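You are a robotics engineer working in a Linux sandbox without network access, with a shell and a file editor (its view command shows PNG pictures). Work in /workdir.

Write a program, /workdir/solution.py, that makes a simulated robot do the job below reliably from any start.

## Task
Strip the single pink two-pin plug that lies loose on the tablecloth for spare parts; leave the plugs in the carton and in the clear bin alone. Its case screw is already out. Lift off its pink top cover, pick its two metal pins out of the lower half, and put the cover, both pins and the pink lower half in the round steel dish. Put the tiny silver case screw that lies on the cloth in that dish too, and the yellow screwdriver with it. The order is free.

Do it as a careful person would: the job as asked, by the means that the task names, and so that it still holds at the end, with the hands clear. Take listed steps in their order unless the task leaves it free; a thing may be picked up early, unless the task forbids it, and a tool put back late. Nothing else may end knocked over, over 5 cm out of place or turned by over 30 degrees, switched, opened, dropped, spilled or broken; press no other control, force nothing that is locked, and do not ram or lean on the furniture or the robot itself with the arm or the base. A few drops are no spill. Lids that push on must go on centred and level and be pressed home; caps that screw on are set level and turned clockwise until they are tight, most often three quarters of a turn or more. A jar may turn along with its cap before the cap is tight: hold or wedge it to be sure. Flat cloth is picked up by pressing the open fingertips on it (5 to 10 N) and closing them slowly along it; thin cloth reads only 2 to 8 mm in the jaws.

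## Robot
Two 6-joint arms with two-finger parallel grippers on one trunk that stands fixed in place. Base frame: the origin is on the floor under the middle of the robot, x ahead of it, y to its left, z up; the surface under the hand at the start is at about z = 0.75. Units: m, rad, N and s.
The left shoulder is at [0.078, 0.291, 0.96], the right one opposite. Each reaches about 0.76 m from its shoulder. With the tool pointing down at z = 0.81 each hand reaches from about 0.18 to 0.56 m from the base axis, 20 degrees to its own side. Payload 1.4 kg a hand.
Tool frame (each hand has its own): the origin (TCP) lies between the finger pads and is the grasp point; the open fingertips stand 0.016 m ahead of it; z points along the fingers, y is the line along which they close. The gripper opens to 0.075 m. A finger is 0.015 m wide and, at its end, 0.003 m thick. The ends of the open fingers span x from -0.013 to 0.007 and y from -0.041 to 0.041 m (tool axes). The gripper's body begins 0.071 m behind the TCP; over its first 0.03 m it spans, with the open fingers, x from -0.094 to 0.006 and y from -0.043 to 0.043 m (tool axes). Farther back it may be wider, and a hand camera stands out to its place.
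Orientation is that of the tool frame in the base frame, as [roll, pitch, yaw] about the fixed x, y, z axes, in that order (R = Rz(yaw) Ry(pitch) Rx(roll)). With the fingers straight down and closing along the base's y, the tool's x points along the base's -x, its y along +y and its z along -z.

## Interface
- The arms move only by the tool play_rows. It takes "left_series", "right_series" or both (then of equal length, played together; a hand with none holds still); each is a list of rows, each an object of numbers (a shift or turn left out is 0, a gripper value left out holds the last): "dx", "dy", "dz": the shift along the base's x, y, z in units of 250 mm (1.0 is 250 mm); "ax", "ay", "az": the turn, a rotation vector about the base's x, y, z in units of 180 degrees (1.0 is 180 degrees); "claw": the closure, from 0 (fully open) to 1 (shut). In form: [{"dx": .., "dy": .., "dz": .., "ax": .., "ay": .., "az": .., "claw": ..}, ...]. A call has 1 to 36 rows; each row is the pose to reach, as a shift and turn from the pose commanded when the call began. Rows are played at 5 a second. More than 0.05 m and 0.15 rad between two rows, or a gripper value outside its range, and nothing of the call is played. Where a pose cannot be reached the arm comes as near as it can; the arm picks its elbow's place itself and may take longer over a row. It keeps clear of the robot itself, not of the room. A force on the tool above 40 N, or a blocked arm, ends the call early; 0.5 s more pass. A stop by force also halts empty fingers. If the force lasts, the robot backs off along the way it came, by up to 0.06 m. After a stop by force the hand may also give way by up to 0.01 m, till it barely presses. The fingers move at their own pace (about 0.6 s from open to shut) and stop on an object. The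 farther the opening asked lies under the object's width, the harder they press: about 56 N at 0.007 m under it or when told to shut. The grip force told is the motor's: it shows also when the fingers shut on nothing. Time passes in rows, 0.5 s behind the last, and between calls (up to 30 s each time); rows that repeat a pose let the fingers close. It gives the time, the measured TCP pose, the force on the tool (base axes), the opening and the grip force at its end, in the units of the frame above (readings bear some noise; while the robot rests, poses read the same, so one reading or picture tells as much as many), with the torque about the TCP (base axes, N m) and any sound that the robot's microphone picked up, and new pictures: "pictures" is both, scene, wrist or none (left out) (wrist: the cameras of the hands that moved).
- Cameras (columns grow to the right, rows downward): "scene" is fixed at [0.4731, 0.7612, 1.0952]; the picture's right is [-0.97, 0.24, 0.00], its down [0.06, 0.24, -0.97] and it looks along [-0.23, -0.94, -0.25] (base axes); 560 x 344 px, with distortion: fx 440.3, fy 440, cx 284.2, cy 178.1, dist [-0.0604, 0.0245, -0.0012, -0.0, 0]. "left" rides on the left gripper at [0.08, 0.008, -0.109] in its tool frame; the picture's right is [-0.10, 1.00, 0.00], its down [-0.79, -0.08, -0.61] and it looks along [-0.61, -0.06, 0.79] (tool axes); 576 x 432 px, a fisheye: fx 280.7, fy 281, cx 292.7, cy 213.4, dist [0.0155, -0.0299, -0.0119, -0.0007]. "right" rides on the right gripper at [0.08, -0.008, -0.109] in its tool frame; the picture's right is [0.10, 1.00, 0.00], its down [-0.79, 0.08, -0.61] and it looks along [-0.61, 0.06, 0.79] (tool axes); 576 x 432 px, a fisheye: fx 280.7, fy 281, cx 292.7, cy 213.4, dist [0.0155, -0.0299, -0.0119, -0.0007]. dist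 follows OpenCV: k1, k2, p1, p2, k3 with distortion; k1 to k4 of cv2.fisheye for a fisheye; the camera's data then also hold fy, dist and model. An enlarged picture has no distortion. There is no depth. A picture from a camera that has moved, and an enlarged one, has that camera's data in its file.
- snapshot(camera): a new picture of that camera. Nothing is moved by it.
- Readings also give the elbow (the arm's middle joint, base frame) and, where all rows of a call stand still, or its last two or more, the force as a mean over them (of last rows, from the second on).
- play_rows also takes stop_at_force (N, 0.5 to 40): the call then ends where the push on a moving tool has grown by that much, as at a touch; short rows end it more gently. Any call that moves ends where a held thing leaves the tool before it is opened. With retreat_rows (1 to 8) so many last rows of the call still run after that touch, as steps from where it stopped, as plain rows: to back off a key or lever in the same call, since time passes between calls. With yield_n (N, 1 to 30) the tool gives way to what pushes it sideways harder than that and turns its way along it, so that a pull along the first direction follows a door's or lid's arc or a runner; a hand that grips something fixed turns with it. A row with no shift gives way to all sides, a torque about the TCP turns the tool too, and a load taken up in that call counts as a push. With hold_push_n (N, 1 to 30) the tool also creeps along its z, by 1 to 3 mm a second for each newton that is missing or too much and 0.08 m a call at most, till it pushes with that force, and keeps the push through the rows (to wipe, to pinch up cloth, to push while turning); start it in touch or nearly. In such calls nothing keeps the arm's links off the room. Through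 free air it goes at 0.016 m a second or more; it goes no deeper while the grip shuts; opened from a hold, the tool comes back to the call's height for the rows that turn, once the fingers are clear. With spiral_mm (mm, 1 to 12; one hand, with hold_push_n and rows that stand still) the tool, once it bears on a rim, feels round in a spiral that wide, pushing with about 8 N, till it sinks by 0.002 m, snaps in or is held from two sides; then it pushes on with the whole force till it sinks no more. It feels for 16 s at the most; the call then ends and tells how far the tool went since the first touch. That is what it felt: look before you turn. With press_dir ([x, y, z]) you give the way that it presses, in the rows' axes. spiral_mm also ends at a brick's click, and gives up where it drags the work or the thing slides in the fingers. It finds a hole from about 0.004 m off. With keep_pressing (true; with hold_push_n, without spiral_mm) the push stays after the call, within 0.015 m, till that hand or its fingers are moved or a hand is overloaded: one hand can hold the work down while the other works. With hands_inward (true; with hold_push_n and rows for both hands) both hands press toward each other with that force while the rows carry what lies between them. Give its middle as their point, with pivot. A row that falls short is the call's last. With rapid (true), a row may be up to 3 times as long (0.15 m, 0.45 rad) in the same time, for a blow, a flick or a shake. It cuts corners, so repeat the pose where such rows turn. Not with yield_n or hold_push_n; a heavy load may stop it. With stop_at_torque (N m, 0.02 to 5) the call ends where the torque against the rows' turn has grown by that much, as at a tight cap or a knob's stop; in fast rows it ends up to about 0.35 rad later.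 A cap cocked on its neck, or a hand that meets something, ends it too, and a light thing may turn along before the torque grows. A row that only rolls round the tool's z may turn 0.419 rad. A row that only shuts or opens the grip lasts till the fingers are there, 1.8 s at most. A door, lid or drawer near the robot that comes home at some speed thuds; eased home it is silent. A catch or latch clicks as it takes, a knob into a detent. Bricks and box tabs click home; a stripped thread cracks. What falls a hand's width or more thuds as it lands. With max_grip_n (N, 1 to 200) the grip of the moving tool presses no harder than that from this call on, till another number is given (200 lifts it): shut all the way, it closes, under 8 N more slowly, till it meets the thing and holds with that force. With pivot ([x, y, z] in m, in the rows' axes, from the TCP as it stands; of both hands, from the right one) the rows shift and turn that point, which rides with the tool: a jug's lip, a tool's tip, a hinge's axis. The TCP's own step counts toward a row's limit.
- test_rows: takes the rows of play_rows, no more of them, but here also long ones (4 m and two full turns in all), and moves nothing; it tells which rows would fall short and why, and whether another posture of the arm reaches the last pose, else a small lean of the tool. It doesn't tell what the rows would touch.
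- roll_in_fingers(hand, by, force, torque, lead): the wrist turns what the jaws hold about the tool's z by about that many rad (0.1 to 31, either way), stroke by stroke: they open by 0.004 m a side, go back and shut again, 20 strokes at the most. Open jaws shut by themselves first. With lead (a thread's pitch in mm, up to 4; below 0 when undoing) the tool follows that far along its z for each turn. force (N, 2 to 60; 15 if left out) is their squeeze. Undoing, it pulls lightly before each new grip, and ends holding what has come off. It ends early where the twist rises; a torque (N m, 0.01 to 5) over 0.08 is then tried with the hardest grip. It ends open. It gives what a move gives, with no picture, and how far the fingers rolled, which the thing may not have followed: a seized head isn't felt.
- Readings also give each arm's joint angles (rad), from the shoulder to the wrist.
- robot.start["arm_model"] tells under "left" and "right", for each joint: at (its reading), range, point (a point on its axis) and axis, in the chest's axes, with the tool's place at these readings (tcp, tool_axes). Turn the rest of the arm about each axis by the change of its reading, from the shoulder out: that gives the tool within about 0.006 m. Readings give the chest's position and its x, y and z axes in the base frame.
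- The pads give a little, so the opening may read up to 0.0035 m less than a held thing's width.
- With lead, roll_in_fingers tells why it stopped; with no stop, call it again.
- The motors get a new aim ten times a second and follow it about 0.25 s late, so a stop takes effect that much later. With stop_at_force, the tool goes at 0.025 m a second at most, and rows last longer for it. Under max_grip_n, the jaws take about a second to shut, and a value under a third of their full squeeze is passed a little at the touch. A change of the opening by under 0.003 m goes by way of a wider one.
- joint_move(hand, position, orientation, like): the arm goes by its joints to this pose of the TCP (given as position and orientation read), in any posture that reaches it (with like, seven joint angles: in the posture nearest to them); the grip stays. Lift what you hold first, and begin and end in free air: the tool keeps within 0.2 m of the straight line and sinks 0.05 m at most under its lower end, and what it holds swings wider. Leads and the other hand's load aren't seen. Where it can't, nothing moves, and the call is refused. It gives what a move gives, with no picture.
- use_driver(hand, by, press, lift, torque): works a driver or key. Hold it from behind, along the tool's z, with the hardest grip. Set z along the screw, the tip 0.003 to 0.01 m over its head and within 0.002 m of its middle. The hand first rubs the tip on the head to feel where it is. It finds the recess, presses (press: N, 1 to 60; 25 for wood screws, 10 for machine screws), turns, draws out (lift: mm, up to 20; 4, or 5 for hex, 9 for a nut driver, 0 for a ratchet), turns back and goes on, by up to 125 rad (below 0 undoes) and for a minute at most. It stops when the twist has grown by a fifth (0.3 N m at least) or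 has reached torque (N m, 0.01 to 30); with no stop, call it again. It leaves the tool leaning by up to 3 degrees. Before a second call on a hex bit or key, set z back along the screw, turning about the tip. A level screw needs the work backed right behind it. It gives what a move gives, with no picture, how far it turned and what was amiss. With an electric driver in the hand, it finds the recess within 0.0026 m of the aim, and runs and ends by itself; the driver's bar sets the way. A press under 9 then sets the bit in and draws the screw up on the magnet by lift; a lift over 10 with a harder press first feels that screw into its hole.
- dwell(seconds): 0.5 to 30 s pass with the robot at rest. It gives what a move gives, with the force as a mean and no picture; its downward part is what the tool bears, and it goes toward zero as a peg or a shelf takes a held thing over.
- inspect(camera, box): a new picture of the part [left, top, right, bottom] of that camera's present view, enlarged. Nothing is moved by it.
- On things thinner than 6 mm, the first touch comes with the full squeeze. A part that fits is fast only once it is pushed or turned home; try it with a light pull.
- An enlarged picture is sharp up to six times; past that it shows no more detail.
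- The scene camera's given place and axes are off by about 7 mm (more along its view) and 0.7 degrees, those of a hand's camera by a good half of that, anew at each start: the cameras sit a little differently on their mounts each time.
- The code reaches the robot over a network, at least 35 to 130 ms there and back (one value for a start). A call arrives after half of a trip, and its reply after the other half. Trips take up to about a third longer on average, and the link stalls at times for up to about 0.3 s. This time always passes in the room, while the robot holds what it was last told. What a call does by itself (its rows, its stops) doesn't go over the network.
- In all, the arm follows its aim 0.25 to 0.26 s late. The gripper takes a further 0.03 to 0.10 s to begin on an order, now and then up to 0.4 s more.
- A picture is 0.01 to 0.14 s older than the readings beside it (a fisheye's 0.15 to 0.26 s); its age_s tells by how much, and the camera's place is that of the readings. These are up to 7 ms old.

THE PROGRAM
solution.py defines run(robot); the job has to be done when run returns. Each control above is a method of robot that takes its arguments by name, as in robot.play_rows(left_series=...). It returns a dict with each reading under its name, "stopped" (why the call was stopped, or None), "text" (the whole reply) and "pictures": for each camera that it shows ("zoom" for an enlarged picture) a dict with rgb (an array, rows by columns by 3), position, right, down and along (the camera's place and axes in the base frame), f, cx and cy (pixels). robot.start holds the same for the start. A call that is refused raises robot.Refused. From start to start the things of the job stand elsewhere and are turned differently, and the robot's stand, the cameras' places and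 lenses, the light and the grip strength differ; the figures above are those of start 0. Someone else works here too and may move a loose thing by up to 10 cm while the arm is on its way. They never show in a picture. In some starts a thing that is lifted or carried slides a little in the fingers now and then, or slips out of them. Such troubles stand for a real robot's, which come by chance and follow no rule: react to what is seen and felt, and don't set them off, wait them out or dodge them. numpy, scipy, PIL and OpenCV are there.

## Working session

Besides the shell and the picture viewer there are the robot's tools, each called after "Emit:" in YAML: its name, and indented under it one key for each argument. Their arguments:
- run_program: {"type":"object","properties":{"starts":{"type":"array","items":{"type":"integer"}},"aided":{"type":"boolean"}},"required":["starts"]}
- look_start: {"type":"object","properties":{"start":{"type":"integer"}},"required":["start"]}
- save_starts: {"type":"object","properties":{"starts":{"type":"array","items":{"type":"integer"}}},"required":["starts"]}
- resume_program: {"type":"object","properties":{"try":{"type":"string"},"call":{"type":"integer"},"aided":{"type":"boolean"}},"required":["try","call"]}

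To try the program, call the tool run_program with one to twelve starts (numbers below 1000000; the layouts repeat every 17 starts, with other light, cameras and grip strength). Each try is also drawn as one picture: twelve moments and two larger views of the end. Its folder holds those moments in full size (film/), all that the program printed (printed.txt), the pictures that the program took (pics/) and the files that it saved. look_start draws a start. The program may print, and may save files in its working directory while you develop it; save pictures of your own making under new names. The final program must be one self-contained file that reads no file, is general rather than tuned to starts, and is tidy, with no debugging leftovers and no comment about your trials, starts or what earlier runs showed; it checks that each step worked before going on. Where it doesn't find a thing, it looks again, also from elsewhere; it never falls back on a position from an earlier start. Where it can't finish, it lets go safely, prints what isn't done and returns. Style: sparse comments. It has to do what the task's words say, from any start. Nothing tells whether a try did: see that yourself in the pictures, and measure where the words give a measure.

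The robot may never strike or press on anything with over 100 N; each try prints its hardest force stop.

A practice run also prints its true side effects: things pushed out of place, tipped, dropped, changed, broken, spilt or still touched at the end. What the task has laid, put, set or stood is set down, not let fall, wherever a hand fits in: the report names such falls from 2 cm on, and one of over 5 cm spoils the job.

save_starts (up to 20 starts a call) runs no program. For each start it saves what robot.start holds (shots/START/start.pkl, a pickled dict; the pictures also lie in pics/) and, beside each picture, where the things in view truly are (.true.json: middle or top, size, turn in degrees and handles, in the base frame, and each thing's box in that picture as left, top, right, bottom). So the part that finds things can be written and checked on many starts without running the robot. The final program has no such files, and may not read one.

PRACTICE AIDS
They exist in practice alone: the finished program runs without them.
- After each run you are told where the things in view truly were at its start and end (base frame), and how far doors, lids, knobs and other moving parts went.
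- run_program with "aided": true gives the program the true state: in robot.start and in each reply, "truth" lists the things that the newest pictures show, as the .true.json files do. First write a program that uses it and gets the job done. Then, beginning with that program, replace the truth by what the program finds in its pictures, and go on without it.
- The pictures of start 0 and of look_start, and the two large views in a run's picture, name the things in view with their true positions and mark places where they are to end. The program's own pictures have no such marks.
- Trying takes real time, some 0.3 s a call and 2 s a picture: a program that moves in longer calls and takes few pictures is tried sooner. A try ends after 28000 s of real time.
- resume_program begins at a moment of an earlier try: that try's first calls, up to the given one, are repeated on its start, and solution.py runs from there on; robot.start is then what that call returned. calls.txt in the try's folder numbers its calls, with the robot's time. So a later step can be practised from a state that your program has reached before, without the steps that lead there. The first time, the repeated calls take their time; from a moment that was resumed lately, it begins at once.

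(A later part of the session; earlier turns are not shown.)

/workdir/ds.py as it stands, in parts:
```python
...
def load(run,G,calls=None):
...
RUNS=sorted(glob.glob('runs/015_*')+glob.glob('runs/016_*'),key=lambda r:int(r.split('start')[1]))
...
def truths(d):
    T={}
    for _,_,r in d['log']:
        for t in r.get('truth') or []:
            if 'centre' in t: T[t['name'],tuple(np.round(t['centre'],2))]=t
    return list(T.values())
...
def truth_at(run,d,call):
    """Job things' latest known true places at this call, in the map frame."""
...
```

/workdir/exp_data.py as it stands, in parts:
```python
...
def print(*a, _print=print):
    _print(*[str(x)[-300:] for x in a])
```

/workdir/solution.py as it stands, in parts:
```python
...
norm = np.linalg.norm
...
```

```bash
cd /workdir && cat src/g_job.py ds.py exp_data.py pv.py lg.py
```

```text
NEEDED = {'shell': 2, 'pin': 2, 'screw': 1, 'screwdriver': 1}
SMALL = ('pin', 'screw')


def count(things, kind):
    return sum(thing.kind == kind or 2 * (kind == 'shell' and thing.kind == 'plug') for thing in things)


def family(thing):
    return 'shell' if thing.kind == 'plug' else thing.kind


class Job:
    def __init__(self, robot):
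        self.rig = Rig(robot)
        self.dish = None
        self.lying, self.stored = [], []
        self.last_seen = {}

    def on_table(self, p, slack=0.0):
        near = np.array([on_map(self.rig.table, p + slack * heading(a)) for a in np.arange(6.0)]).max(0) > 0
        reach = np.min([arm.radius(p) for arm in self.rig.arms], 0) < 0.66
        return near & reach & (norm((p - self.dish)[..., :2], axis=-1) > RIM_RADIUS)

    def unseen(self, kinds):
        return [kind for kind in kinds if count(self.lying + self.stored, kind) < NEEDED[kind]]

    def note(self, thing):
        same = [old for old in self.lying if family(old) == family(thing) and norm(old.p - thing.p) < 0.015]
        if all(old.score <= thing.score for old in same):
            self.lying = [old for old in self.lying if old not in same] + [thing]

    def large_things(self, view, kinds):
        def allowed(p):
            return self.on_table(p, 0.06)

        return ((find_plugs(view, allowed) if 'shell' in kinds else [])
                + (find_screwdrivers(view, allowed) if 'screwdriver' in kinds else []))

    def hide_known(self, view, kinds=('plug', 'shell', 'screwdriver')):
        view.hide(dish_points(self.dish))
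        for thing in self.lying + self.stored:
            if thing.kind in kinds:
                for points in thing.boxes(0.002):
                    view.hide(points)
        return view

    # Moving about

    def travel(self, arm, p, R):
        """Goes up, across and down to the pose, with the other hand out of the way."""
        other = self.rig.other(arm)
        rest = hand_pose(other, *PARK)
        if norm(other.pose[0] - rest[0]) > 0.03:
            other.opening = FULL_OPEN
            self.rig.move(other, *self.rise(other), rest, speed=0.04)
        self.rig.move(arm, *self.rise(arm), (np.maximum(p, cruising(p - UP, R, arm.load)), R))

    def rise(self, arm):
        p, R = arm.pose
        high = cruising(p - UP, R, arm.load)
        return [(high, R)] if high[2] > p[2] + 0.006 else []

    def look_over(self, point, twist=0.0, distance=0.11):
        """Brings a hand's camera over the point and takes a picture."""
        options = []
        for arm in self.rig.arms:
            pitch = np.arange(-0.2, 0.75, 0.05)
            R = attitude(arm.bearing(point) + twist, pitch)
            p = point - distance * R[:, :, 2]
            p[:, 2] = np.maximum(p[:, 2], CRUISE + 0.015)
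            cost = pitch + 0.3 * posture_cost(arm, p, R) + 0.5 * norm(arm.pose[0] - point)
            options.append((cost.min(), arm, p[np.argmin(cost)], R[np.argmin(cost)]))
        cost, arm, p, R = min(options, key=lambda option: option[0])
        if not np.isfinite(cost):
            return None
        arm.opening = FULL_OPEN
        self.travel(arm, p, R)
        view = self.rig.look(arm)
        if view.located:
            self.rig.cloth.add(view)
            self.rig.table = self.rig.table | self.rig.cloth.table()[1]
        return arm

    # Finding things

    def search(self, kinds, around, reach=0.7, twist=0.0):
        """Looks over the table, from the given point outwards, till things of these kinds are found."""
        cells = grid(np.arange(0.1, 0.75, 0.015), np.arange(-0.7, 0.75, 0.015), [TABLE + 0.005])
        distance = norm((cells - around)[:, :2], axis=1)
        done, tried, arm = distance > reach, [], None
        for _ in range(60):
            missing = self.unseen(kinds)
            todo = ~done & self.on_table(cells)
            for thing in self.lying:
                todo &= (norm(cells[:, None, :2] - thing.points(0.01)[:, :2], axis=2) > 0.008).all(1)
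            if not missing or not todo.any():
                break
            near = np.zeros_like(todo) if arm is None else todo & self.well_seen(arm.wide, cells)
            near &= distance < distance[todo].min() + 0.06
            target = np.flatnonzero(near if near.any() else todo)
            target = target[np.argmin(distance[target])]
            middle = cells[todo & (norm(cells - cells[target], axis=1) < 0.08)].mean(0)
            if not near.any():
                arm = self.look_over((middle + cells[target]) / 2, twist)
                if arm is not None:
                    for thing in self.large_things(arm.wide, missing):
                        self.note(thing)
                    self.hide_known(arm.wide)
            done[target] = True
            if arm is None:
                done |= norm(cells - cells[target], axis=1) < 0.04
            elif not set(missing) & set(SMALL):
                done |= self.well_seen(arm.wide, cells) & arm.wide.sees(cells, 50)
            else:
                tile = self.hide_known(self.rig.zoom(arm, middle, 0.09))
                done |= self.well_seen(tile, cells)
                self.examine(arm, tile, tried)

    @staticmethod
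    def well_seen(view, points):
        return view.sees(points, 25) & ((view.t[2] - TABLE) / ((points - view.t) ** 2).sum(-1) > 2.1)

    def examine(self, arm, tile, tried):
        """Takes a closer look at each sharp spot of the tile."""
        for pixels, _, _ in sharp_spots(tile):
            point = tile.ground(pixels.mean(0), TABLE + 0.005)
            known = [thing.points(0.01) for thing in self.lying] + tried
            if (tile.t[2] - TABLE) / norm(point - tile.t) ** 2 < 1.9 or not self.on_table(point):
                continue
            if all(norm((points - point)[..., :2], axis=-1).min() > 0.008 for points in known):
                tried.append(point)
                for thing in find_small(self.hide_known(self.rig.zoom(arm, point, 0.035))):
                    if self.on_table(thing.p):
                        debug('found', thing.shape, thing.p, round(np.degrees(thing.yaw)))
                        self.note(thing)

    def find(self, kind):
        for twist in (0.0, 0.9, -0.9):
            self.search([kind], self.last_seen[kind], twist=twist) if not count(self.lying, kind) else None
            found = [thing for thing in self.lying if family(thing) == kind]
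            if found:
                return max(found, key=lambda thing: thing.score)
        raise Trouble(f'the {kind} is not to be found')

    def follow_dish(self, view):
        """Finds the dish anew in the picture; False if it is not to be seen near its last place."""
        for half in (0.012, 0.14):
            dish = find_dish([view], self.dish, half)
            if dish is not None:
                for thing in self.stored:
                    thing.p = thing.p + dish - self.dish
                self.dish = dish
                return True
        return False

    # Handling things

    def approach(self, thing):
        """Hovers over the thing till a picture from there bears the plan out."""
        for _ in range(4):
            others = [other for other in self.lying + self.stored if other is not thing]
            grip = plan_grip(self.rig.arms, thing, others, self.dish)
            arm = grip.arm
            if _ and arm is last.arm and norm(grip.p - last.p) < 0.012 and norm(turn_between(grip.R, last.R)) < 0.35:
                return thing, grip
            last, arm.opening = grip, FULL_OPEN
            self.travel(arm, grip.p, grip.R)
            view = self.rig.look(arm)
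            self.lying.remove(thing)
            self.last_seen[family(thing)] = thing.p
            if thing.kind in SMALL:
                seen = find_small(self.hide_known(self.rig.zoom(arm, thing.p + 0.005 * UP, 0.04)))
            else:
                seen = self.large_things(view, [family(thing)])
            seen = [new for new in seen if family(new) == family(thing) and self.on_table(new.p, 0.06)
                    and all(norm(new.p - old.p) > 0.015 for old in self.lying if family(old) == family(new))]
            if not seen:
                raise Trouble(f'the {thing.kind} is not where it was')
            before, thing = thing, min(seen, key=lambda new: norm(new.p - thing.p))
            debug('seen', thing.shape, thing.p, (thing.p - before.p) * 1000, round(np.degrees(wrap(thing.yaw - before.yaw))), round(thing.score, 2))
            self.lying.append(thing)
        raise Trouble(f'no steady view of the {thing.kind}')

    def take(self, thing, grip):
        arm, rig = grip.arm, self.rig
        arm.opening = grip.opening
        rig.move(arm, (cruising(grip.p - UP, grip.R), grip.R))
        rig.move(arm, (grip.p + 0.02 * UP, grip.R), (grip.p + 0.004 * UP, grip.R), speed=0.012)
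        rig.look(arm)
        rig.move(arm, (grip.p, grip.R), speed=0.004)
        rig.settle(arm, grip.p, grip.R, 0.001)
        rig.grip(arm, 0.0, max_grip_n=GRIPS[thing.shape][-1])
        grip.p, grip.R = arm.pose
        debug('closed', round(arm.width * 1000, 1), 'at', grip.p, arm.force)
        self.lying.remove(thing)
        if thing.kind == 'plug':
            self.lying.append(Thing('shell', thing.p, thing.yaw))
            thing = Thing('shell', thing.p, thing.yaw, base=TABLE + 0.008)
        if not grip.width - 0.0045 < arm.width < grip.width + 0.005:
            raise Trouble(f'the fingers missed the {thing.kind}')
        arm.load = (thing.points(0.006) - grip.p) @ grip.R
        rig.move(arm, (grip.p + 0.02 * UP, grip.R), speed=0.008)
        rig.move(arm, *self.rise(arm), speed=0.015)
        debug('lifted', round(arm.width * 1000, 1))
        dev_look(self, arm, thing)
        return thing

    def plan_into_dish(self, thing, grip):
        spots = self.dish + grid(span(0.056, 0.002), span(0.056, 0.002), [FLOOR - TABLE])
        across = heading(min(self.rig.arms, key=lambda arm: arm.radius(self.dish)).bearing(self.dish) + np.pi / 2)

        def spot_cost(points):
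            """Keeps a lane free for the screwdriver."""
            if thing.kind == 'screwdriver':
                return 0
            return np.maximum(0.016 - np.abs((points - self.dish) @ across).min(1), 0) / 0.005

        spots = spots[norm((spots - self.dish)[:, :2], axis=1) < 0.056]
        return plan_release(grip, thing, self.lying + self.stored, self.dish, spots, spot_cost)

    def plan_hand_over(self, thing, grip):
        """A place on the bare cloth from which the other arm can take the thing."""
        other = self.rig.other(grip.arm)
        free = cv2.erode(self.rig.bare, disc(0.025 / CELL)) & (relief(self.lying, self.dish, 0.035) <= TABLE)
        spots = grid(np.arange(0.15, 0.55, 0.004), span(0.3, 0.004), [TABLE])
        spots = spots[(on_map(free, spots) > 0) & (other.radius(spots) < 0.54) & (grip.arm.radius(spots) < 0.6)]

        def spot_cost(points):
            crowded = 5 * (on_map(free, points) == 0).mean(1) + 20 * (on_map(self.rig.table, points) == 0).any(1)
            return crowded + np.maximum(other.radius(points[:, 0]) - 0.42, 0) / 0.04

        return plan_release(grip, thing, self.lying + self.stored, self.dish, spots, spot_cost) if len(spots) else None

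    def deliver(self, thing, grip):
        """Sets the held thing in the dish, or where the other arm can reach it."""
        arm, rig = grip.arm, self.rig
        for _ in range(4):
            dish, place = self.dish, self.plan_into_dish(thing, grip)
            in_dish = place is not None and place.cost < 12
            if not in_dish:
                place = self.plan_hand_over(thing, grip) or grip
            self.travel(arm, place.p, place.R)
            view = rig.look(arm)
            if not in_dish:
                break
            if not self.follow_dish(view):
                raise Trouble('the dish is not where it was')
            if norm(self.dish - dish) < 0.004:
                place.p = place.p + self.dish - dish
                break
        rig.move(arm, (place.p + 0.012 * UP, place.R), speed=0.012)
        rig.move(arm, (place.p, place.R), speed=0.005)
        rig.settle(arm, place.p, place.R, 0.0018)
        debug('letting go', round(arm.width * 1000, 1), arm.force)
        if arm.width < grip.width - 0.0045:
            raise Trouble(f'the {thing.kind} has left the fingers')
        rig.grip(arm, arm.width + 0.009)
        p, R = arm.pose
        arm.load = None
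        rig.move(arm, (p + 0.015 * UP, R), speed=0.008)
        rig.move(arm, *self.rise(arm), speed=0.02)
        axis = R @ grip.R.T @ heading(thing.yaw)
        left = Thing(thing.shape, p + R @ grip.R.T @ (thing.p - grip.p), np.arctan2(axis[1], axis[0]),
                     base=FLOOR if in_dish else TABLE)
        (self.stored if in_dish else self.lying).append(left)
        dev_look(self, arm, left)

    def recover(self):
        for arm in self.rig.arms:
            try:
                if arm.opening < FULL_OPEN:
                    self.rig.grip(arm, max(arm.width, 0) + 0.009)
                arm.load = None
                if self.rise(arm):
                    self.rig.move(arm, *self.rise(arm), speed=0.015)
            except Trouble as trouble:
                print(trouble)

    def put_away(self, kind):
        for _ in range(4 * NEEDED[kind] + 4):
            if count(self.stored, kind) >= NEEDED[kind]:
                return
            try:
                thing, grip = self.approach(self.find(kind))
                self.deliver(self.take(thing, grip), grip)
            except Trouble as trouble:
                print(trouble)
                self.recover()

    def do(self):
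        rig = self.rig
        rig.survey()
        self.dish = find_dish(rig.views[:8], np.array([0.4, -0.12]), 0.34)
        for view in rig.views:
            for thing in self.large_things(view, NEEDED):
                self.note(thing)
        debug('things', [(thing.shape, thing.p[:2], round(thing.score, 2)) for thing in self.lying])
        plug = max([thing for thing in self.lying if family(thing) == 'shell'], key=lambda thing: thing.score)
        self.last_seen = dict.fromkeys(NEEDED, plug.p)
        self.search(NEEDED, plug.p)
        for kind in NEEDED:
            self.put_away(kind)
        for arm in rig.arms:
            rig.move(arm, *self.rise(arm), hand_pose(arm, *PARK))


"""Offline data set: views of a recorded run with their truth."""
import pickle, glob, os, cv2, numpy as np
from replay import source, tile, save
from pv import files_by_call
np.set_printoptions(precision=3,suppress=True,linewidth=200,legacy='1.25')
LOG=[]
def code(verbose=False):
    G={'debug':(lambda *a:print('   ',*a)) if verbose else (lambda *a:LOG.append(a))}; exec(source(),G); return G
def load(run,G,calls=None):
    run=run if os.path.isdir(run) else glob.glob(f'runs/*{run}')[-1]
    d=pickle.load(open(run+'/log.pkl','rb')); F=files_by_call(run); views=[]
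    for k,x in enumerate(d['views']):
        v=G['View'].__new__(G['View']); v.__dict__.update(x); v.cache={}
        c=v.call
        if v.dist is not None and not any(f.endswith(f'_{v.arm}.png') for f in F.get(c,[])): 
            c=0 if k<2 else max(i for i in F if i<=c and any(f.endswith(f'_{v.arm}.png') for f in F[i]))
        if calls is not None and c not in calls: continue
        cam=v.arm if v.dist is not None else 'zoom'
        v.file=[f for f in F[c] if f.endswith(f'_{cam}.png')][0]
        v.rgb=cv2.imread(v.file)[:,:,::-1].copy(); v.clear=cv2.imdecode(v.clear,0); v.call=c; v.k=k
        v.truth=d['log'][c][2].get('truth') or []; v.args=d['log'][c][1]
        views.append(v)
    return d,views
RUNS=sorted(glob.glob('runs/015_*')+glob.glob('runs/016_*'),key=lambda r:int(r.split('start')[1]))
SCREWS={}
def truths(d):
    T={}
    for _,_,r in d['log']:
        for t in r.get('truth') or []:
            if 'centre' in t: T[t['name'],tuple(np.round(t['centre'],2))]=t
    return list(T.values())
def similarity(a,b):
    a=np.array(a)[:,0]+1j*np.array(a)[:,1]; b=np.array(b)[:,0]+1j*np.array(b)[:,1]
    k,c=np.linalg.lstsq(np.c_[a,np.ones(len(a))],b,rcond=None)[0]
    def f(p):
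        z=k*(p[0]+1j*p[1])+c; return np.array([z.real,z.imag,p[2]])
    return f,np.abs(k*a+c-b),k,c
def mapped(run,d):
    k,c=pickle.load(open('/workdir/sim.pkl','rb'))[run]; out=[]
    for t in truths(d):
        z=k*(t['centre'][0]+1j*t['centre'][1])+c
        out.append(dict(t,p=np.array([z.real,z.imag,t['centre'][2]])))
    return out
def angle(v,p): return np.degrees(np.arctan2(np.linalg.norm((p-v.t)[:2]),v.t[2]-p[2]))
def crop(v,p,half_m,size=150):
    u=v.project(p); s=size/2/(half_m*v.per_metre(p))
    M=np.array([[s,0,size/2-s*u[0]],[0,s,size/2-s*u[1]]]); return cv2.warpAffine(v.rgb,M,(size,size),flags=cv2.INTER_CUBIC)
def truth_at(run,d,call):
    """Job things' latest known true places at this call, in the map frame."""
    k,c=pickle.load(open('/workdir/sim.pkl','rb'))[run]; now={}
    order=list(range(call,-1,-1))+list(range(call+1,len(d['log'])))
    out=[]
    for i in order:
        for t in d['log'][i][2].get('truth') or []:
            n=t['name']
            if n in('plug cover','plug pin','case screw','yellow screwdriver','steel parts dish'):
                same=[o for o in out if o['name']==n]
                if len(same)<(2 if n=='plug pin' else 1) and all(np.linalg.norm(np.subtract(o['centre'],t['centre']))>0.01 for o in same):
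                    z=k*(t['centre'][0]+1j*t['centre'][1])+c
                    out.append(dict(t,p=np.array([z.real,z.imag,t['centre'][2]]),yaw=np.radians(t['yaw'])+np.angle(k)))
        if len(out)==6: break
    return out
def true_things(G,T):
    Th,h=G['Thing'],G['heading']; out=[]
    for t in T:
        y=np.float64(t['yaw'])
        if t['name']=='plug cover': out.append(Th('plug',t['p'],y+np.pi/2))
        if t['name']=='yellow screwdriver': out.append(Th('screwdriver',t['p']-0.038*h(y),y))
        if t['name']=='plug pin': out.append(Th('pin',t['p']-0.0105*h(y+np.pi/2),y+np.pi/2))
        if t['name']=='case screw': out.append(Th('upright screw',t['p'],0.0))
    return out
def hide_big(G,v,T,things):
    v.hide(G['dish_points'](np.r_[[t for t in T if 'dish' in t['name']][0]['p'][:2],0.75]))
    for t in things:
        if t.kind in('shell','screwdriver'):
            for b in t.boxes(0.003): v.hide(b)
def obj(cls,d):
    o=cls.__new__(cls); o.__dict__.update(d); o.cache={}; return o
def small_set(G):
    return [(r,t,m,obj(G['View'],v),[obj(G['Thing'],x) for x in th]) for r,t,m,v,th in pickle.load(open('/tmp/small.pkl','rb'))]
def _do(self):
    rig = self.rig
    rig.survey()
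    self.dish = find_dish(rig.views[:8], np.array([0.4, -0.12]), 0.34)
    T = {t['name']: t for _, _, r in rig.robot._log for t in r.get('truth') or [] if 'centre' in t}
    plug = np.array(T['plug cover']['centre'])
    self.unseen = lambda kinds: list(kinds)
    self.note = lambda thing: None
    self.search(NEEDED, plug, reach=0.22)
Job.do = _do
def print(*a, _print=print):
    _print(*[str(x)[-300:] for x in a])
#!/usr/bin/env python3
"""pv.py RUN COLS CELL call call-call ... : montage of the pictures taken at these calls -> /tmp/pv.png"""
import sys, pickle, glob, os, cv2, numpy as np
def files_by_call(run):
    log=pickle.load(open(run+'/log.pkl','rb')); log=log['log'] if isinstance(log,dict) else log
    files=sorted(os.path.basename(f) for f in glob.glob(run+'/pics/*.png'))
    nums=sorted({f[:-4].split('_')[0] for f in files},key=int); k=0; out={}
    need=sum(1 for l in log if l[2]['pictures'])
    k=len(nums)-need
    for c,(name,args,r) in enumerate(log):
        if r['pictures']:
            out[c]=[f'{run}/pics/{nums[k]}_{cam}.png' for cam in r['pictures']]; k+=1
    return out
if __name__=='__main__':
    run,cols,cell=sys.argv[1],int(sys.argv[2]),int(sys.argv[3])
    if not os.path.isdir(run): run='runs/'+run
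    F=files_by_call(run); sel=[]
    for a in sys.argv[4:]:
        lo,hi=(map(int,a.split('-')) if '-' in a else (int(a),int(a)))
        sel+=[(c,f) for c in range(lo,hi+1) for f in F.get(c,[])]
    ims=[]
    for c,f in sel:
        im=cv2.imread(f); s=cell/max(im.shape[:2]); im=cv2.resize(im,None,fx=s,fy=s,interpolation=cv2.INTER_AREA if s<1 else cv2.INTER_CUBIC)
        cv2.putText(im,f'c{c}',(3,14),0,0.5,(0,255,0),1); ims.append(im)
    rows=[ims[i:i+cols] for i in range(0,len(ims),cols)]
    M=np.zeros((sum(max(i.shape[0] for i in r) for r in rows),cols*cell,3),np.uint8); y=0
    for r in rows:
        for j,i in enumerate(r): M[y:y+i.shape[0],j*cell:j*cell+i.shape[1]]=i
        y+=max(i.shape[0] for i in r)
    cv2.imwrite('/tmp/pv.png',M); print([c for c,_ in sel])
#!/usr/bin/env python3
"""lg.py RUN lo hi [arm]: readings per call"""
import sys,pickle,os,numpy as np
np.set_printoptions(precision=4,suppress=True,linewidth=220)
run=sys.argv[1]; run=run if os.path.isdir(run) else 'runs/'+run
log=pickle.load(open(run+'/log.pkl','rb'))['log']
for c in range(int(sys.argv[2]),int(sys.argv[3])+1):
    n,a,r=log[c]
    if n in('snapshot','inspect'): continue
    for arm in ('left','right'):
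        if arm+'_series' in a or a.get('hand')==arm:
            s=a.get(arm+'_series',[{}]); l=s[-1]
            print(c,arm[0],len(s),'d',np.round([l.get(k,0)*250 for k in('dx','dy','dz')],1),'p',np.array(r[arm+'_position']),'F',np.round(r[arm+'_force'],1),'w',r[arm+'_gripper_width'],'q',np.round(r[arm+'_joint angles'],2)[[0,1,3,4,5,6]] if len(sys.argv)>4 else '',r.get('stopped') or '')
```

View /workdir/start0/pics/000_scene.png

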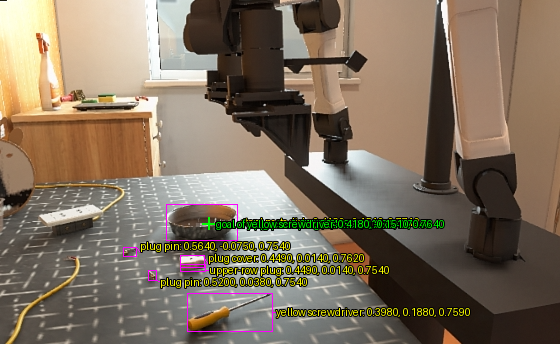

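View /workdir/start0/pics/000_right.png

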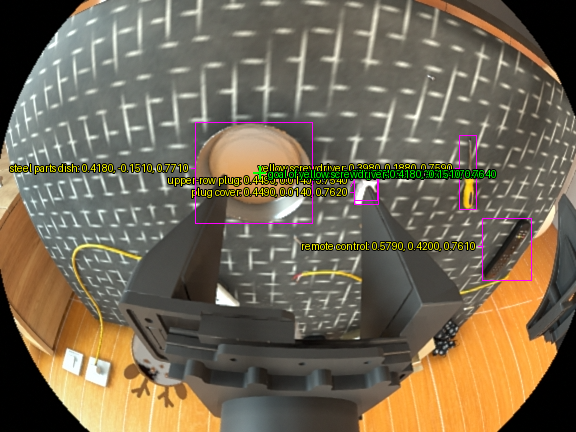

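```bash
cd /workdir && cat > t11.py <<'EOF'
from ds import *
import json,collections
other=collections.defaultdict(list)
for run in RUNS:
    d=pickle.load(open(run+'/log.pkl','rb')); T=truth_at(run,d,0)
    S=[np.array([0.06,0.3]),np.array([0.06,-0.3])]
    print(run[-3:],int(run[-3:])%17,' '.join(f"{t['name'].split()[-1][:6]}({t['centre'][0]:.2f},{t['centre'][1]:.2f}|{np.linalg.norm(t['centre'][:2]-S[0]):.2f},{np.linalg.norm(t['centre'][:2]-S[1]):.2f})" for t in sorted(T,key=lambda t:t['name'])))
    seen={}
    for t in truths(d): seen.setdefault(t['name'],[]).append(t)
    for n,ts in seen.items():
        t=min(ts,key=lambda t:min(np.linalg.norm(t['centre'][:2]-s) for s in S))
        other[n].append((round(min(np.linalg.norm(t['centre'][:2]-s) for s in S),2),t['size'],t['centre'][2]))
for n,v in other.items():
    v.sort(key=lambda x:x[0])
    if v[0][0]<0.85: print(n,len(v),[x[0] for x in v][:6],v[0][1:],)
l=d['log']; print([ (n,list(r.keys())) for n,a,r in l if n=='snapshot'][0]); print(l[0][2]['arm_model']['left']['range'])
EOF
python3 t11.py; cat replay.py | head -20
```

```text
102 0 screw(0.27,0.06|0.31,0.42) cover(0.45,0.01|0.48,0.50) pin(0.56,-0.07|0.63,0.55) pin(0.52,0.04|0.53,0.57) dish(0.42,-0.15|0.58,0.39) screwd(0.40,0.19|0.36,0.59)
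import pickle, glob, cv2, numpy as np, os
def load_log(run):
    log=pickle.load(open(run+'/log.pkl','rb'))
    files=sorted(os.path.basename(f) for f in glob.glob(run+'/pics/*.png'))
    nums=sorted({f[:-4].split('_')[0] for f in files},key=int); k=0
    for name,args,r in log:
        if r['pictures']:
            for c,p in r['pictures'].items():
                p['file']=f'{run}/pics/{nums[k]}_{c}.png'; p['rgb']=cv2.imread(p['file'])[:,:,::-1].copy()
            k+=1
    return log
def truth_of(log):
    T={}
    for _,_,r in log:
        for t in r.get('truth') or []:
            if 'centre' in t: T[t['name'],tuple(np.round(t['centre'],2))]=t
    return list(T.values())
def save(p,im): cv2.imwrite(p,np.clip(im,0,255).astype(np.uint8)[:,:,::-1] if im.ndim==3 else np.clip(im,0,255).astype(np.uint8))
def tile(ims,cols):
    ims=[np.clip(i,0,255).astype(np.uint8) for i in ims]; ims=[np.dstack([i]*3) if i.ndim==2 else i for i in ims]Traceback (most recent call last):
  File "/workdir/t11.py", line 12, in <module>
    other[n].append((round(min(np.linalg.norm(t['centre'][:2]-s) for s in S),2),t['size'],t['centre'][2]))
                                                                                ~^^^^^^^^
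KeyError: 'size'
```

```bash
cd /workdir && sed -i "s/t\['size'\],t\['centre'\]\[2\]/{k:x for k,x in t.items() if k not in ('name','box','boxes')}/" t11.py && python3 t11.py | cut -c1-330
```

```text
102 0 screw(0.27,0.06|0.31,0.42) cover(0.45,0.01|0.48,0.50) pin(0.56,-0.07|0.63,0.55) pin(0.52,0.04|0.53,0.57) dish(0.42,-0.15|0.58,0.39) screwd(0.40,0.19|0.36,0.59)
103 1 screw(0.48,0.07|0.48,0.56) cover(0.46,0.00|0.50,0.50) pin(0.40,-0.09|0.52,0.40) pin(0.53,-0.07|0.60,0.53) dish(0.52,-0.18|0.67,0.48) screwd(0.39,0.17|0.36,0.57)
104 2 screw(0.26,0.23|0.21,0.57) cover(0.45,0.12|0.43,0.57) pin(0.50,0.16|0.47,0.64) pin(0.54,-0.00|0.57,0.56) dish(0.41,-0.20|0.61,0.36) screwd(0.36,0.40|0.32,0.76)
105 3 screw(0.36,0.04|0.40,0.45) cover(0.43,0.00|0.48,0.48) pin(0.50,-0.04|0.56,0.51) pin(0.47,0.12|0.45,0.59) dish(0.38,-0.17|0.57,0.35) screwd(0.37,0.14|0.34,0.54)
106 4 screw(0.26,0.05|0.32,0.41) cover(0.41,0.00|0.46,0.46) pin(0.44,0.08|0.44,0.53) pin(0.48,-0.03|0.53,0.50) dish(0.37,-0.17|0.57,0.34) screwd(0.45,0.29|0.39,0.70)
107 5 screw(0.49,0.06|0.50,0.56) cover(0.45,0.03|0.47,0.51) pin(0.56,0.12|0.53,0.65) pin(0.43,0.09|0.42,0.54) dish(0.51,-0.10|0.60,0.49) screwd(0.36,0.23|0.31,0.61)
108 6 screw(0.47,0.09|0.47,0.57) cover(0.50,-0.04|0.56,0.51) pin(0.53,-0.12|0.63,0.50) pin(0.45,0.01|0.49,0.50) dish(0.39,-0.28|0.67,0.33) screwd(0.49,0.22|0.44,0.67)
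109 7 screw(0.23,0.10|0.26,0.44) cover(0.38,0.25|0.32,0.64) pin(0.46,0.39|0.41,0.80) pin(0.38,0.34|0.32,0.72) dish(0.45,0.01|0.49,0.50) screwd(0.28,0.44|0.26,0.77)
110 8 screw(0.21,0.28|0.16,0.60) cover(0.35,0.28|0.30,0.66) pin(0.43,0.27|0.37,0.68) pin(0.24,0.30|0.19,0.63) dish(0.43,0.03|0.46,0.50) screwd(0.36,0.48|0.35,0.83)
111 9 screw(0.34,-0.04|0.45,0.38) cover(0.44,0.00|0.48,0.48) pin(0.38,0.05|0.41,0.48) pin(0.36,0.10|0.36,0.50) dish(0.38,-0.21|0.61,0.34) screwd(0.50,0.22|0.45,0.69)
112 10 screw(0.39,0.09|0.39,0.51) cover(0.49,-0.05|0.55,0.50) pin(0.44,-0.04|0.51,0.46) pin(0.38,-0.06|0.48,0.40) dish(0.39,-0.22|0.62,0.34) screwd(0.58,0.18|0.54,0.71)
113 11 screw(0.33,-0.06|0.45,0.36) cover(0.42,0.05|0.44,0.50) pin(0.52,0.12|0.49,0.62) pin(0.47,0.02|0.50,0.52) dish(0.35,-0.19|0.57,0.31) screwd(0.61,0.17|0.56,0.72)
114 12 screw(0.30,0.03|0.36,0.41) cover(0.49,0.05|0.50,0.56) pin(0.56,0.09|0.54,0.64) pin(0.40,0.10|0.40,0.53) dish(0.43,-0.09|0.54,0.42) screwd(0.57,0.20|0.52,0.71)
115 13 screw(0.37,0.05|0.40,0.46) cover(0.42,0.00|0.47,0.47) pin(0.33,0.08|0.34,0.47) pin(0.32,-0.04|0.42,0.37) dish(0.42,-0.13|0.56,0.40) screwd(0.46,0.10|0.45,0.57)
116 14 screw(0.33,0.02|0.39,0.42) cover(0.41,0.00|0.46,0.46) pin(0.48,0.01|0.52,0.52) pin(0.30,-0.10|0.46,0.32) dish(0.42,-0.27|0.68,0.37) screwd(0.36,0.20|0.31,0.58)
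117 15 screw(0.36,0.03|0.40,0.44) cover(0.45,-0.04|0.52,0.47) pin(0.38,0.07|0.40,0.49) pin(0.45,-0.08|0.55,0.45) dish(0.42,-0.38|0.77,0.37) screwd(0.45,0.12|0.43,0.57)
118 16 screw(0.22,0.10|0.26,0.43) cover(0.32,0.05|0.36,0.43) pin(0.26,-0.08|0.43,0.30) pin(0.31,-0.02|0.41,0.38) dish(0.46,-0.12|0.58,0.44) screwd(0.43,0.23|0.38,0.64)
plug cover 17 [0.3, 0.32, 0.36, 0.43, 0.44, 0.46] ({'centre': [0.355, 0.285, 0.762], 'size': [0.028, 0.043, 0.008], 'yaw': -45.0, 'tilt': 0, 'foot_top_z': [0.758, 0.766]},)
plug pin 17 [0.19, 0.3, 0.32, 0.32, 0.34, 0.36] ({'centre': [0.245, 0.299, 0.754], 'size': [0.006, 0.029, 0.009], 'yaw': 38.0, 'tilt': 7, 'foot_top_z': [0.747, 0.76]},)
upper-row plug 17 [0.3, 0.32, 0.36, 0.43, 0.44, 0.46] ({'centre': [0.355, 0.285, 0.754], 'size': [0.028, 0.043, 0.008], 'yaw': -45.0, 'tilt': 0, 'foot_top_z': [0.75, 0.758]},)
yellow screwdriver 17 [0.26, 0.31, 0.31, 0.32, 0.34, 0.35] ({'centre': [0.282, 0.441, 0.759], 'size': [0.141, 0.017, 0.017], 'yaw': -100.0, 'tilt': 0, 'foot_top_z': [0.75, 0.767]},)
steel parts dish 17 [0.31, 0.33, 0.34, 0.34, 0.34, 0.35] ({'centre': [0.354, -0.19, 0.771], 'size': [0.15, 0.146, 0.042], 'yaw': 128.0, 'tilt': 0, 'foot_top_z': [0.75, 0.792]},)
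terminal screw 17 [0.19, 0.3, 0.32, 0.32, 0.35, 0.37] ({'centre': [0.251, 0.291, 0.758], 'moves': 'turns', 'axis': [0.07, -0.09, -0.99], 'pivot': [0.251, 0.291, 0.758], 'now': 0.0, 'shut_open': [720.0, 0.0]},)
remote control 16 [0.45, 0.53, 0.53, 0.55, 0.55, 0.55] ({'centre': [0.147, 0.742, 0.761], 'size': [0.044, 0.188, 0.022], 'yaw': -47.0, 'tilt': 0, 'foot_top_z': [0.75, 0.772]},)
stripped lead end 17 [0.46, 0.5, 0.65, 0.65, 0.65, 0.65] ({'centre': [0.502, 0.426, 0.753], 'size': [0.01, 0.006, 0.006], 'yaw': -30.0, 'tilt': 0, 'foot_top_z': [0.75, 0.756]},)
red wire root 17 [0.47, 0.51, 0.64, 0.65, 0.66, 0.66] ({'centre': [0.513, 0.421, 0.753], 'moves': 'turns', 'axis': [0.01, 0.0, 1.0], 'pivot': [0.506, 0.422, 0.753], 'now': -0.0, 'shut_open': [-90.0, 90.0]},)
white wire root 17 [0.47, 0.52, 0.65, 0.65, 0.66, 0.66] ({'centre': [0.514, 0.426, 0.753], 'moves': 'turns', 'axis': [0.01, 0.0, 1.0], 'pivot': [0.507, 0.425, 0.753], 'now': 0.0, 'shut_open': [-90.0, 90.0]},)
red wire 17 [0.48, 0.53, 0.65, 0.65, 0.67, 0.67] ({'centre': [0.525, 0.422, 0.753], 'moves': 'turns', 'axis': [0.01, 0.0, 1.0], 'pivot': [0.517, 0.42, 0.753], 'now': -0.0, 'shut_open': [-90.0, 90.0]},)
white wire 17 [0.48, 0.53, 0.66, 0.66, 0.67, 0.67] ({'centre': [0.525, 0.432, 0.753], 'moves': 'turns', 'axis': [0.01, 0.0, 1.0], 'pivot': [0.518, 0.427, 0.753], 'now': -0.0, 'shut_open': [-90.0, 90.0]},)
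wide carton flap 16 [0.55, 0.74, 0.74, 0.74, 0.74, 0.74] ({'centre': [0.389, 0.744, 0.841], 'moves': 'turns', 'axis': [-0.14, -0.62, -0.77], 'pivot': [0.4, 0.695, 0.81], 'now': 214.0, 'shut_open': [0.0, 120.0]},)
socket box 17 [0.61, 0.64, 0.64, 0.64, 0.65, 0.65] ({'centre': [0.666, 0.324, 0.769], 'size': [0.069, 0.118, 0.038], 'yaw': -17.0, 'tilt': 0, 'foot_top_z': [0.75, 0.788]},)
case screw 17 [0.16, 0.21, 0.26, 0.26, 0.31, 0.32] ({'centre': [0.214, 0.276, 0.757], 'size': [0.005, 0.005, 0.015], 'yaw': -89.0, 'tilt': 0, 'foot_top_z': [0.75, 0.765]},)
previous channel key 16 [0.45, 0.53, 0.53, 0.55, 0.55, 0.55] ({'centre': [0.16, 0.736, 0.772], 'handles': [[0.16, 0.736, 0.773]], 'moves': 'slides', 'axis': [0.0, 0.0, -1.0], 'now': -0.0, 'shut_open': [0.0, 0.001]},)
next channel key 16 [0.46, 0.55, 0.55, 0.56, 0.56, 0.56] ({'centre': [0.169, 0.745, 0.772], 'handles': [[0.169, 0.745, 0.773]], 'moves': 'slides', 'axis': [0.0, 0.0, -1.0], 'now': -0.0, 'shut_open': [0.0, 0.001]},)
volume down key 14 [0.54, 0.54, 0.56, 0.56, 0.56, 0.57] ({'centre': [0.584, 0.433, 0.772], 'handles': [[0.584, 0.433, 0.773]], 'moves': 'slides', 'axis': [0.0, 0.0, -1.0], 'now': -0.0, 'shut_open': [0.0, 0.001]},)
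volume up key 15 [0.55, 0.55, 0.57, 0.57, 0.57, 0.59] ({'centre': [0.597, 0.433, 0.772], 'handles': [[0.597, 0.433, 0.773]], 'moves': 'slides', 'axis': [0.0, 0.0, -1.0], 'now': -0.0, 'shut_open': [0.0, 0.001]},)
carton lock tab 17 [0.57, 0.62, 0.77, 0.77, 0.77, 0.77] ({'centre': [0.497, 0.667, 0.803], 'moves': 'turns', 'axis': [0.98, -0.22, 0.0], 'pivot': [0.489, 0.676, 0.808], 'now': 165.0, 'shut_open': [0.0, 120.0]},)
new pink plug 17 [0.58, 0.67, 0.77, 0.77, 0.77, 0.77] ({'centre': [0.432, 0.744, 0.803], 'size': [0.028, 0.058, 0.016], 'yaw': -13.0, 'tilt': 50, 'foot_top_z': [0.775, 0.83]},)
narrow carton flap 17 [0.65, 0.69, 0.84, 0.84, 0.85, 0.85] ({'centre': [0.588, 0.671, 0.865], 'moves': 'turns', 'axis': [0.14, 0.62, 0.77], 'pivot': [0.579, 0.655, 0.81], 'now': 103.0, 'shut_open': [0.0, 120.0]},)
handled pink plug 17 [0.69, 0.73, 0.83, 0.83, 0.83, 0.83] ({'centre': [0.704, 0.542, 0.762], 'size': [0.028, 0.058, 0.016], 'yaw': 11.0, 'tilt': 0, 'foot_top_z': [0.754, 0.77]},)
socket box lead 10 [0.72, 0.72, 0.74, 0.76, 0.76, 0.78] ({'centre': [0.762, -0.439, 0.773], 'corners': [[0.975, -0.53, 0.899], [0.672, -0.167, 0.758], [0.617, -0.376, 0.753], [0.768, -0.528, 0.754]], 'top_z': 0.921},)
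test lamp lead 14 [0.57, 0.58, 0.58, 0.58, 0.6, 0.6] ({'centre': [0.612, 0.439, 0.634], 'corners': [[0.656, -0.052, 0.753], [0.299, 0.763, 0.458], [0.282, 0.76, 0.459], [0.656, -0.052, 0.753]], 'top_z': 0.754},)
cotton swab 6 [0.69, 0.76, 0.76, 0.78, 0.78, 0.81] ({'centre': [0.707, 0.529, 0.752], 'size': [0.074, 0.004, 0.005], 'yaw': -80.0, 'tilt': 0, 'foot_top_z': [0.75, 0.755]},)
remote power key 9 [0.61, 0.63, 0.63, 0.63, 0.64, 0.64] ({'centre': [0.66, 0.427, 0.772], 'handles': [[0.66, 0.427, 0.773]], 'moves': 'slides', 'axis': [0.0, 0.0, -1.0], 'now': -0.0, 'shut_open': [0.0, 0.001]},)
hex nut 6 [0.3, 0.32, 0.36, 0.43, 0.5, 0.51] ({'centre': [0.356, 0.286, 0.751], 'size': [0.006, 0.005, 0.002], 'yaw': -45.0, 'tilt': 0, 'foot_top_z': [0.75, 0.752]},)
clear bin 3 [0.74, 0.88, 0.93] ({'centre': [0.765, 0.538, 0.785], 'size': [0.247, 0.154, 0.07], 'yaw': -45.0, 'tilt': 0, 'foot_top_z': [0.75, 0.82]},)
cardboard divider 2 [0.83, 0.83] ({'centre': [0.888, 0.222, 0.816], 'size': [0.179, 0.106, 0.002], 'yaw': -58.0, 'tilt': 51, 'foot_top_z': [0.774, 0.857]},)
table mirror 2 [0.84, 0.85] ({'centre': [0.895, -0.383, 0.871], 'size': [0.193, 0.049, 0.242], 'yaw': -136.0, 'tilt': 0, 'foot_top_z': [0.75, 0.992]},)
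('snapshot', ['stopped', 'text', 'taken', 'truth', 'pictures'])
[[-2.58309, 3.01942], [-1.53589, 2.05949], [0.0, 0.0], [0.03491, 3.05433], [-1.53589, 1.53589], [0.03491, 3.10669], [-2.05949, 2.05949]]
```

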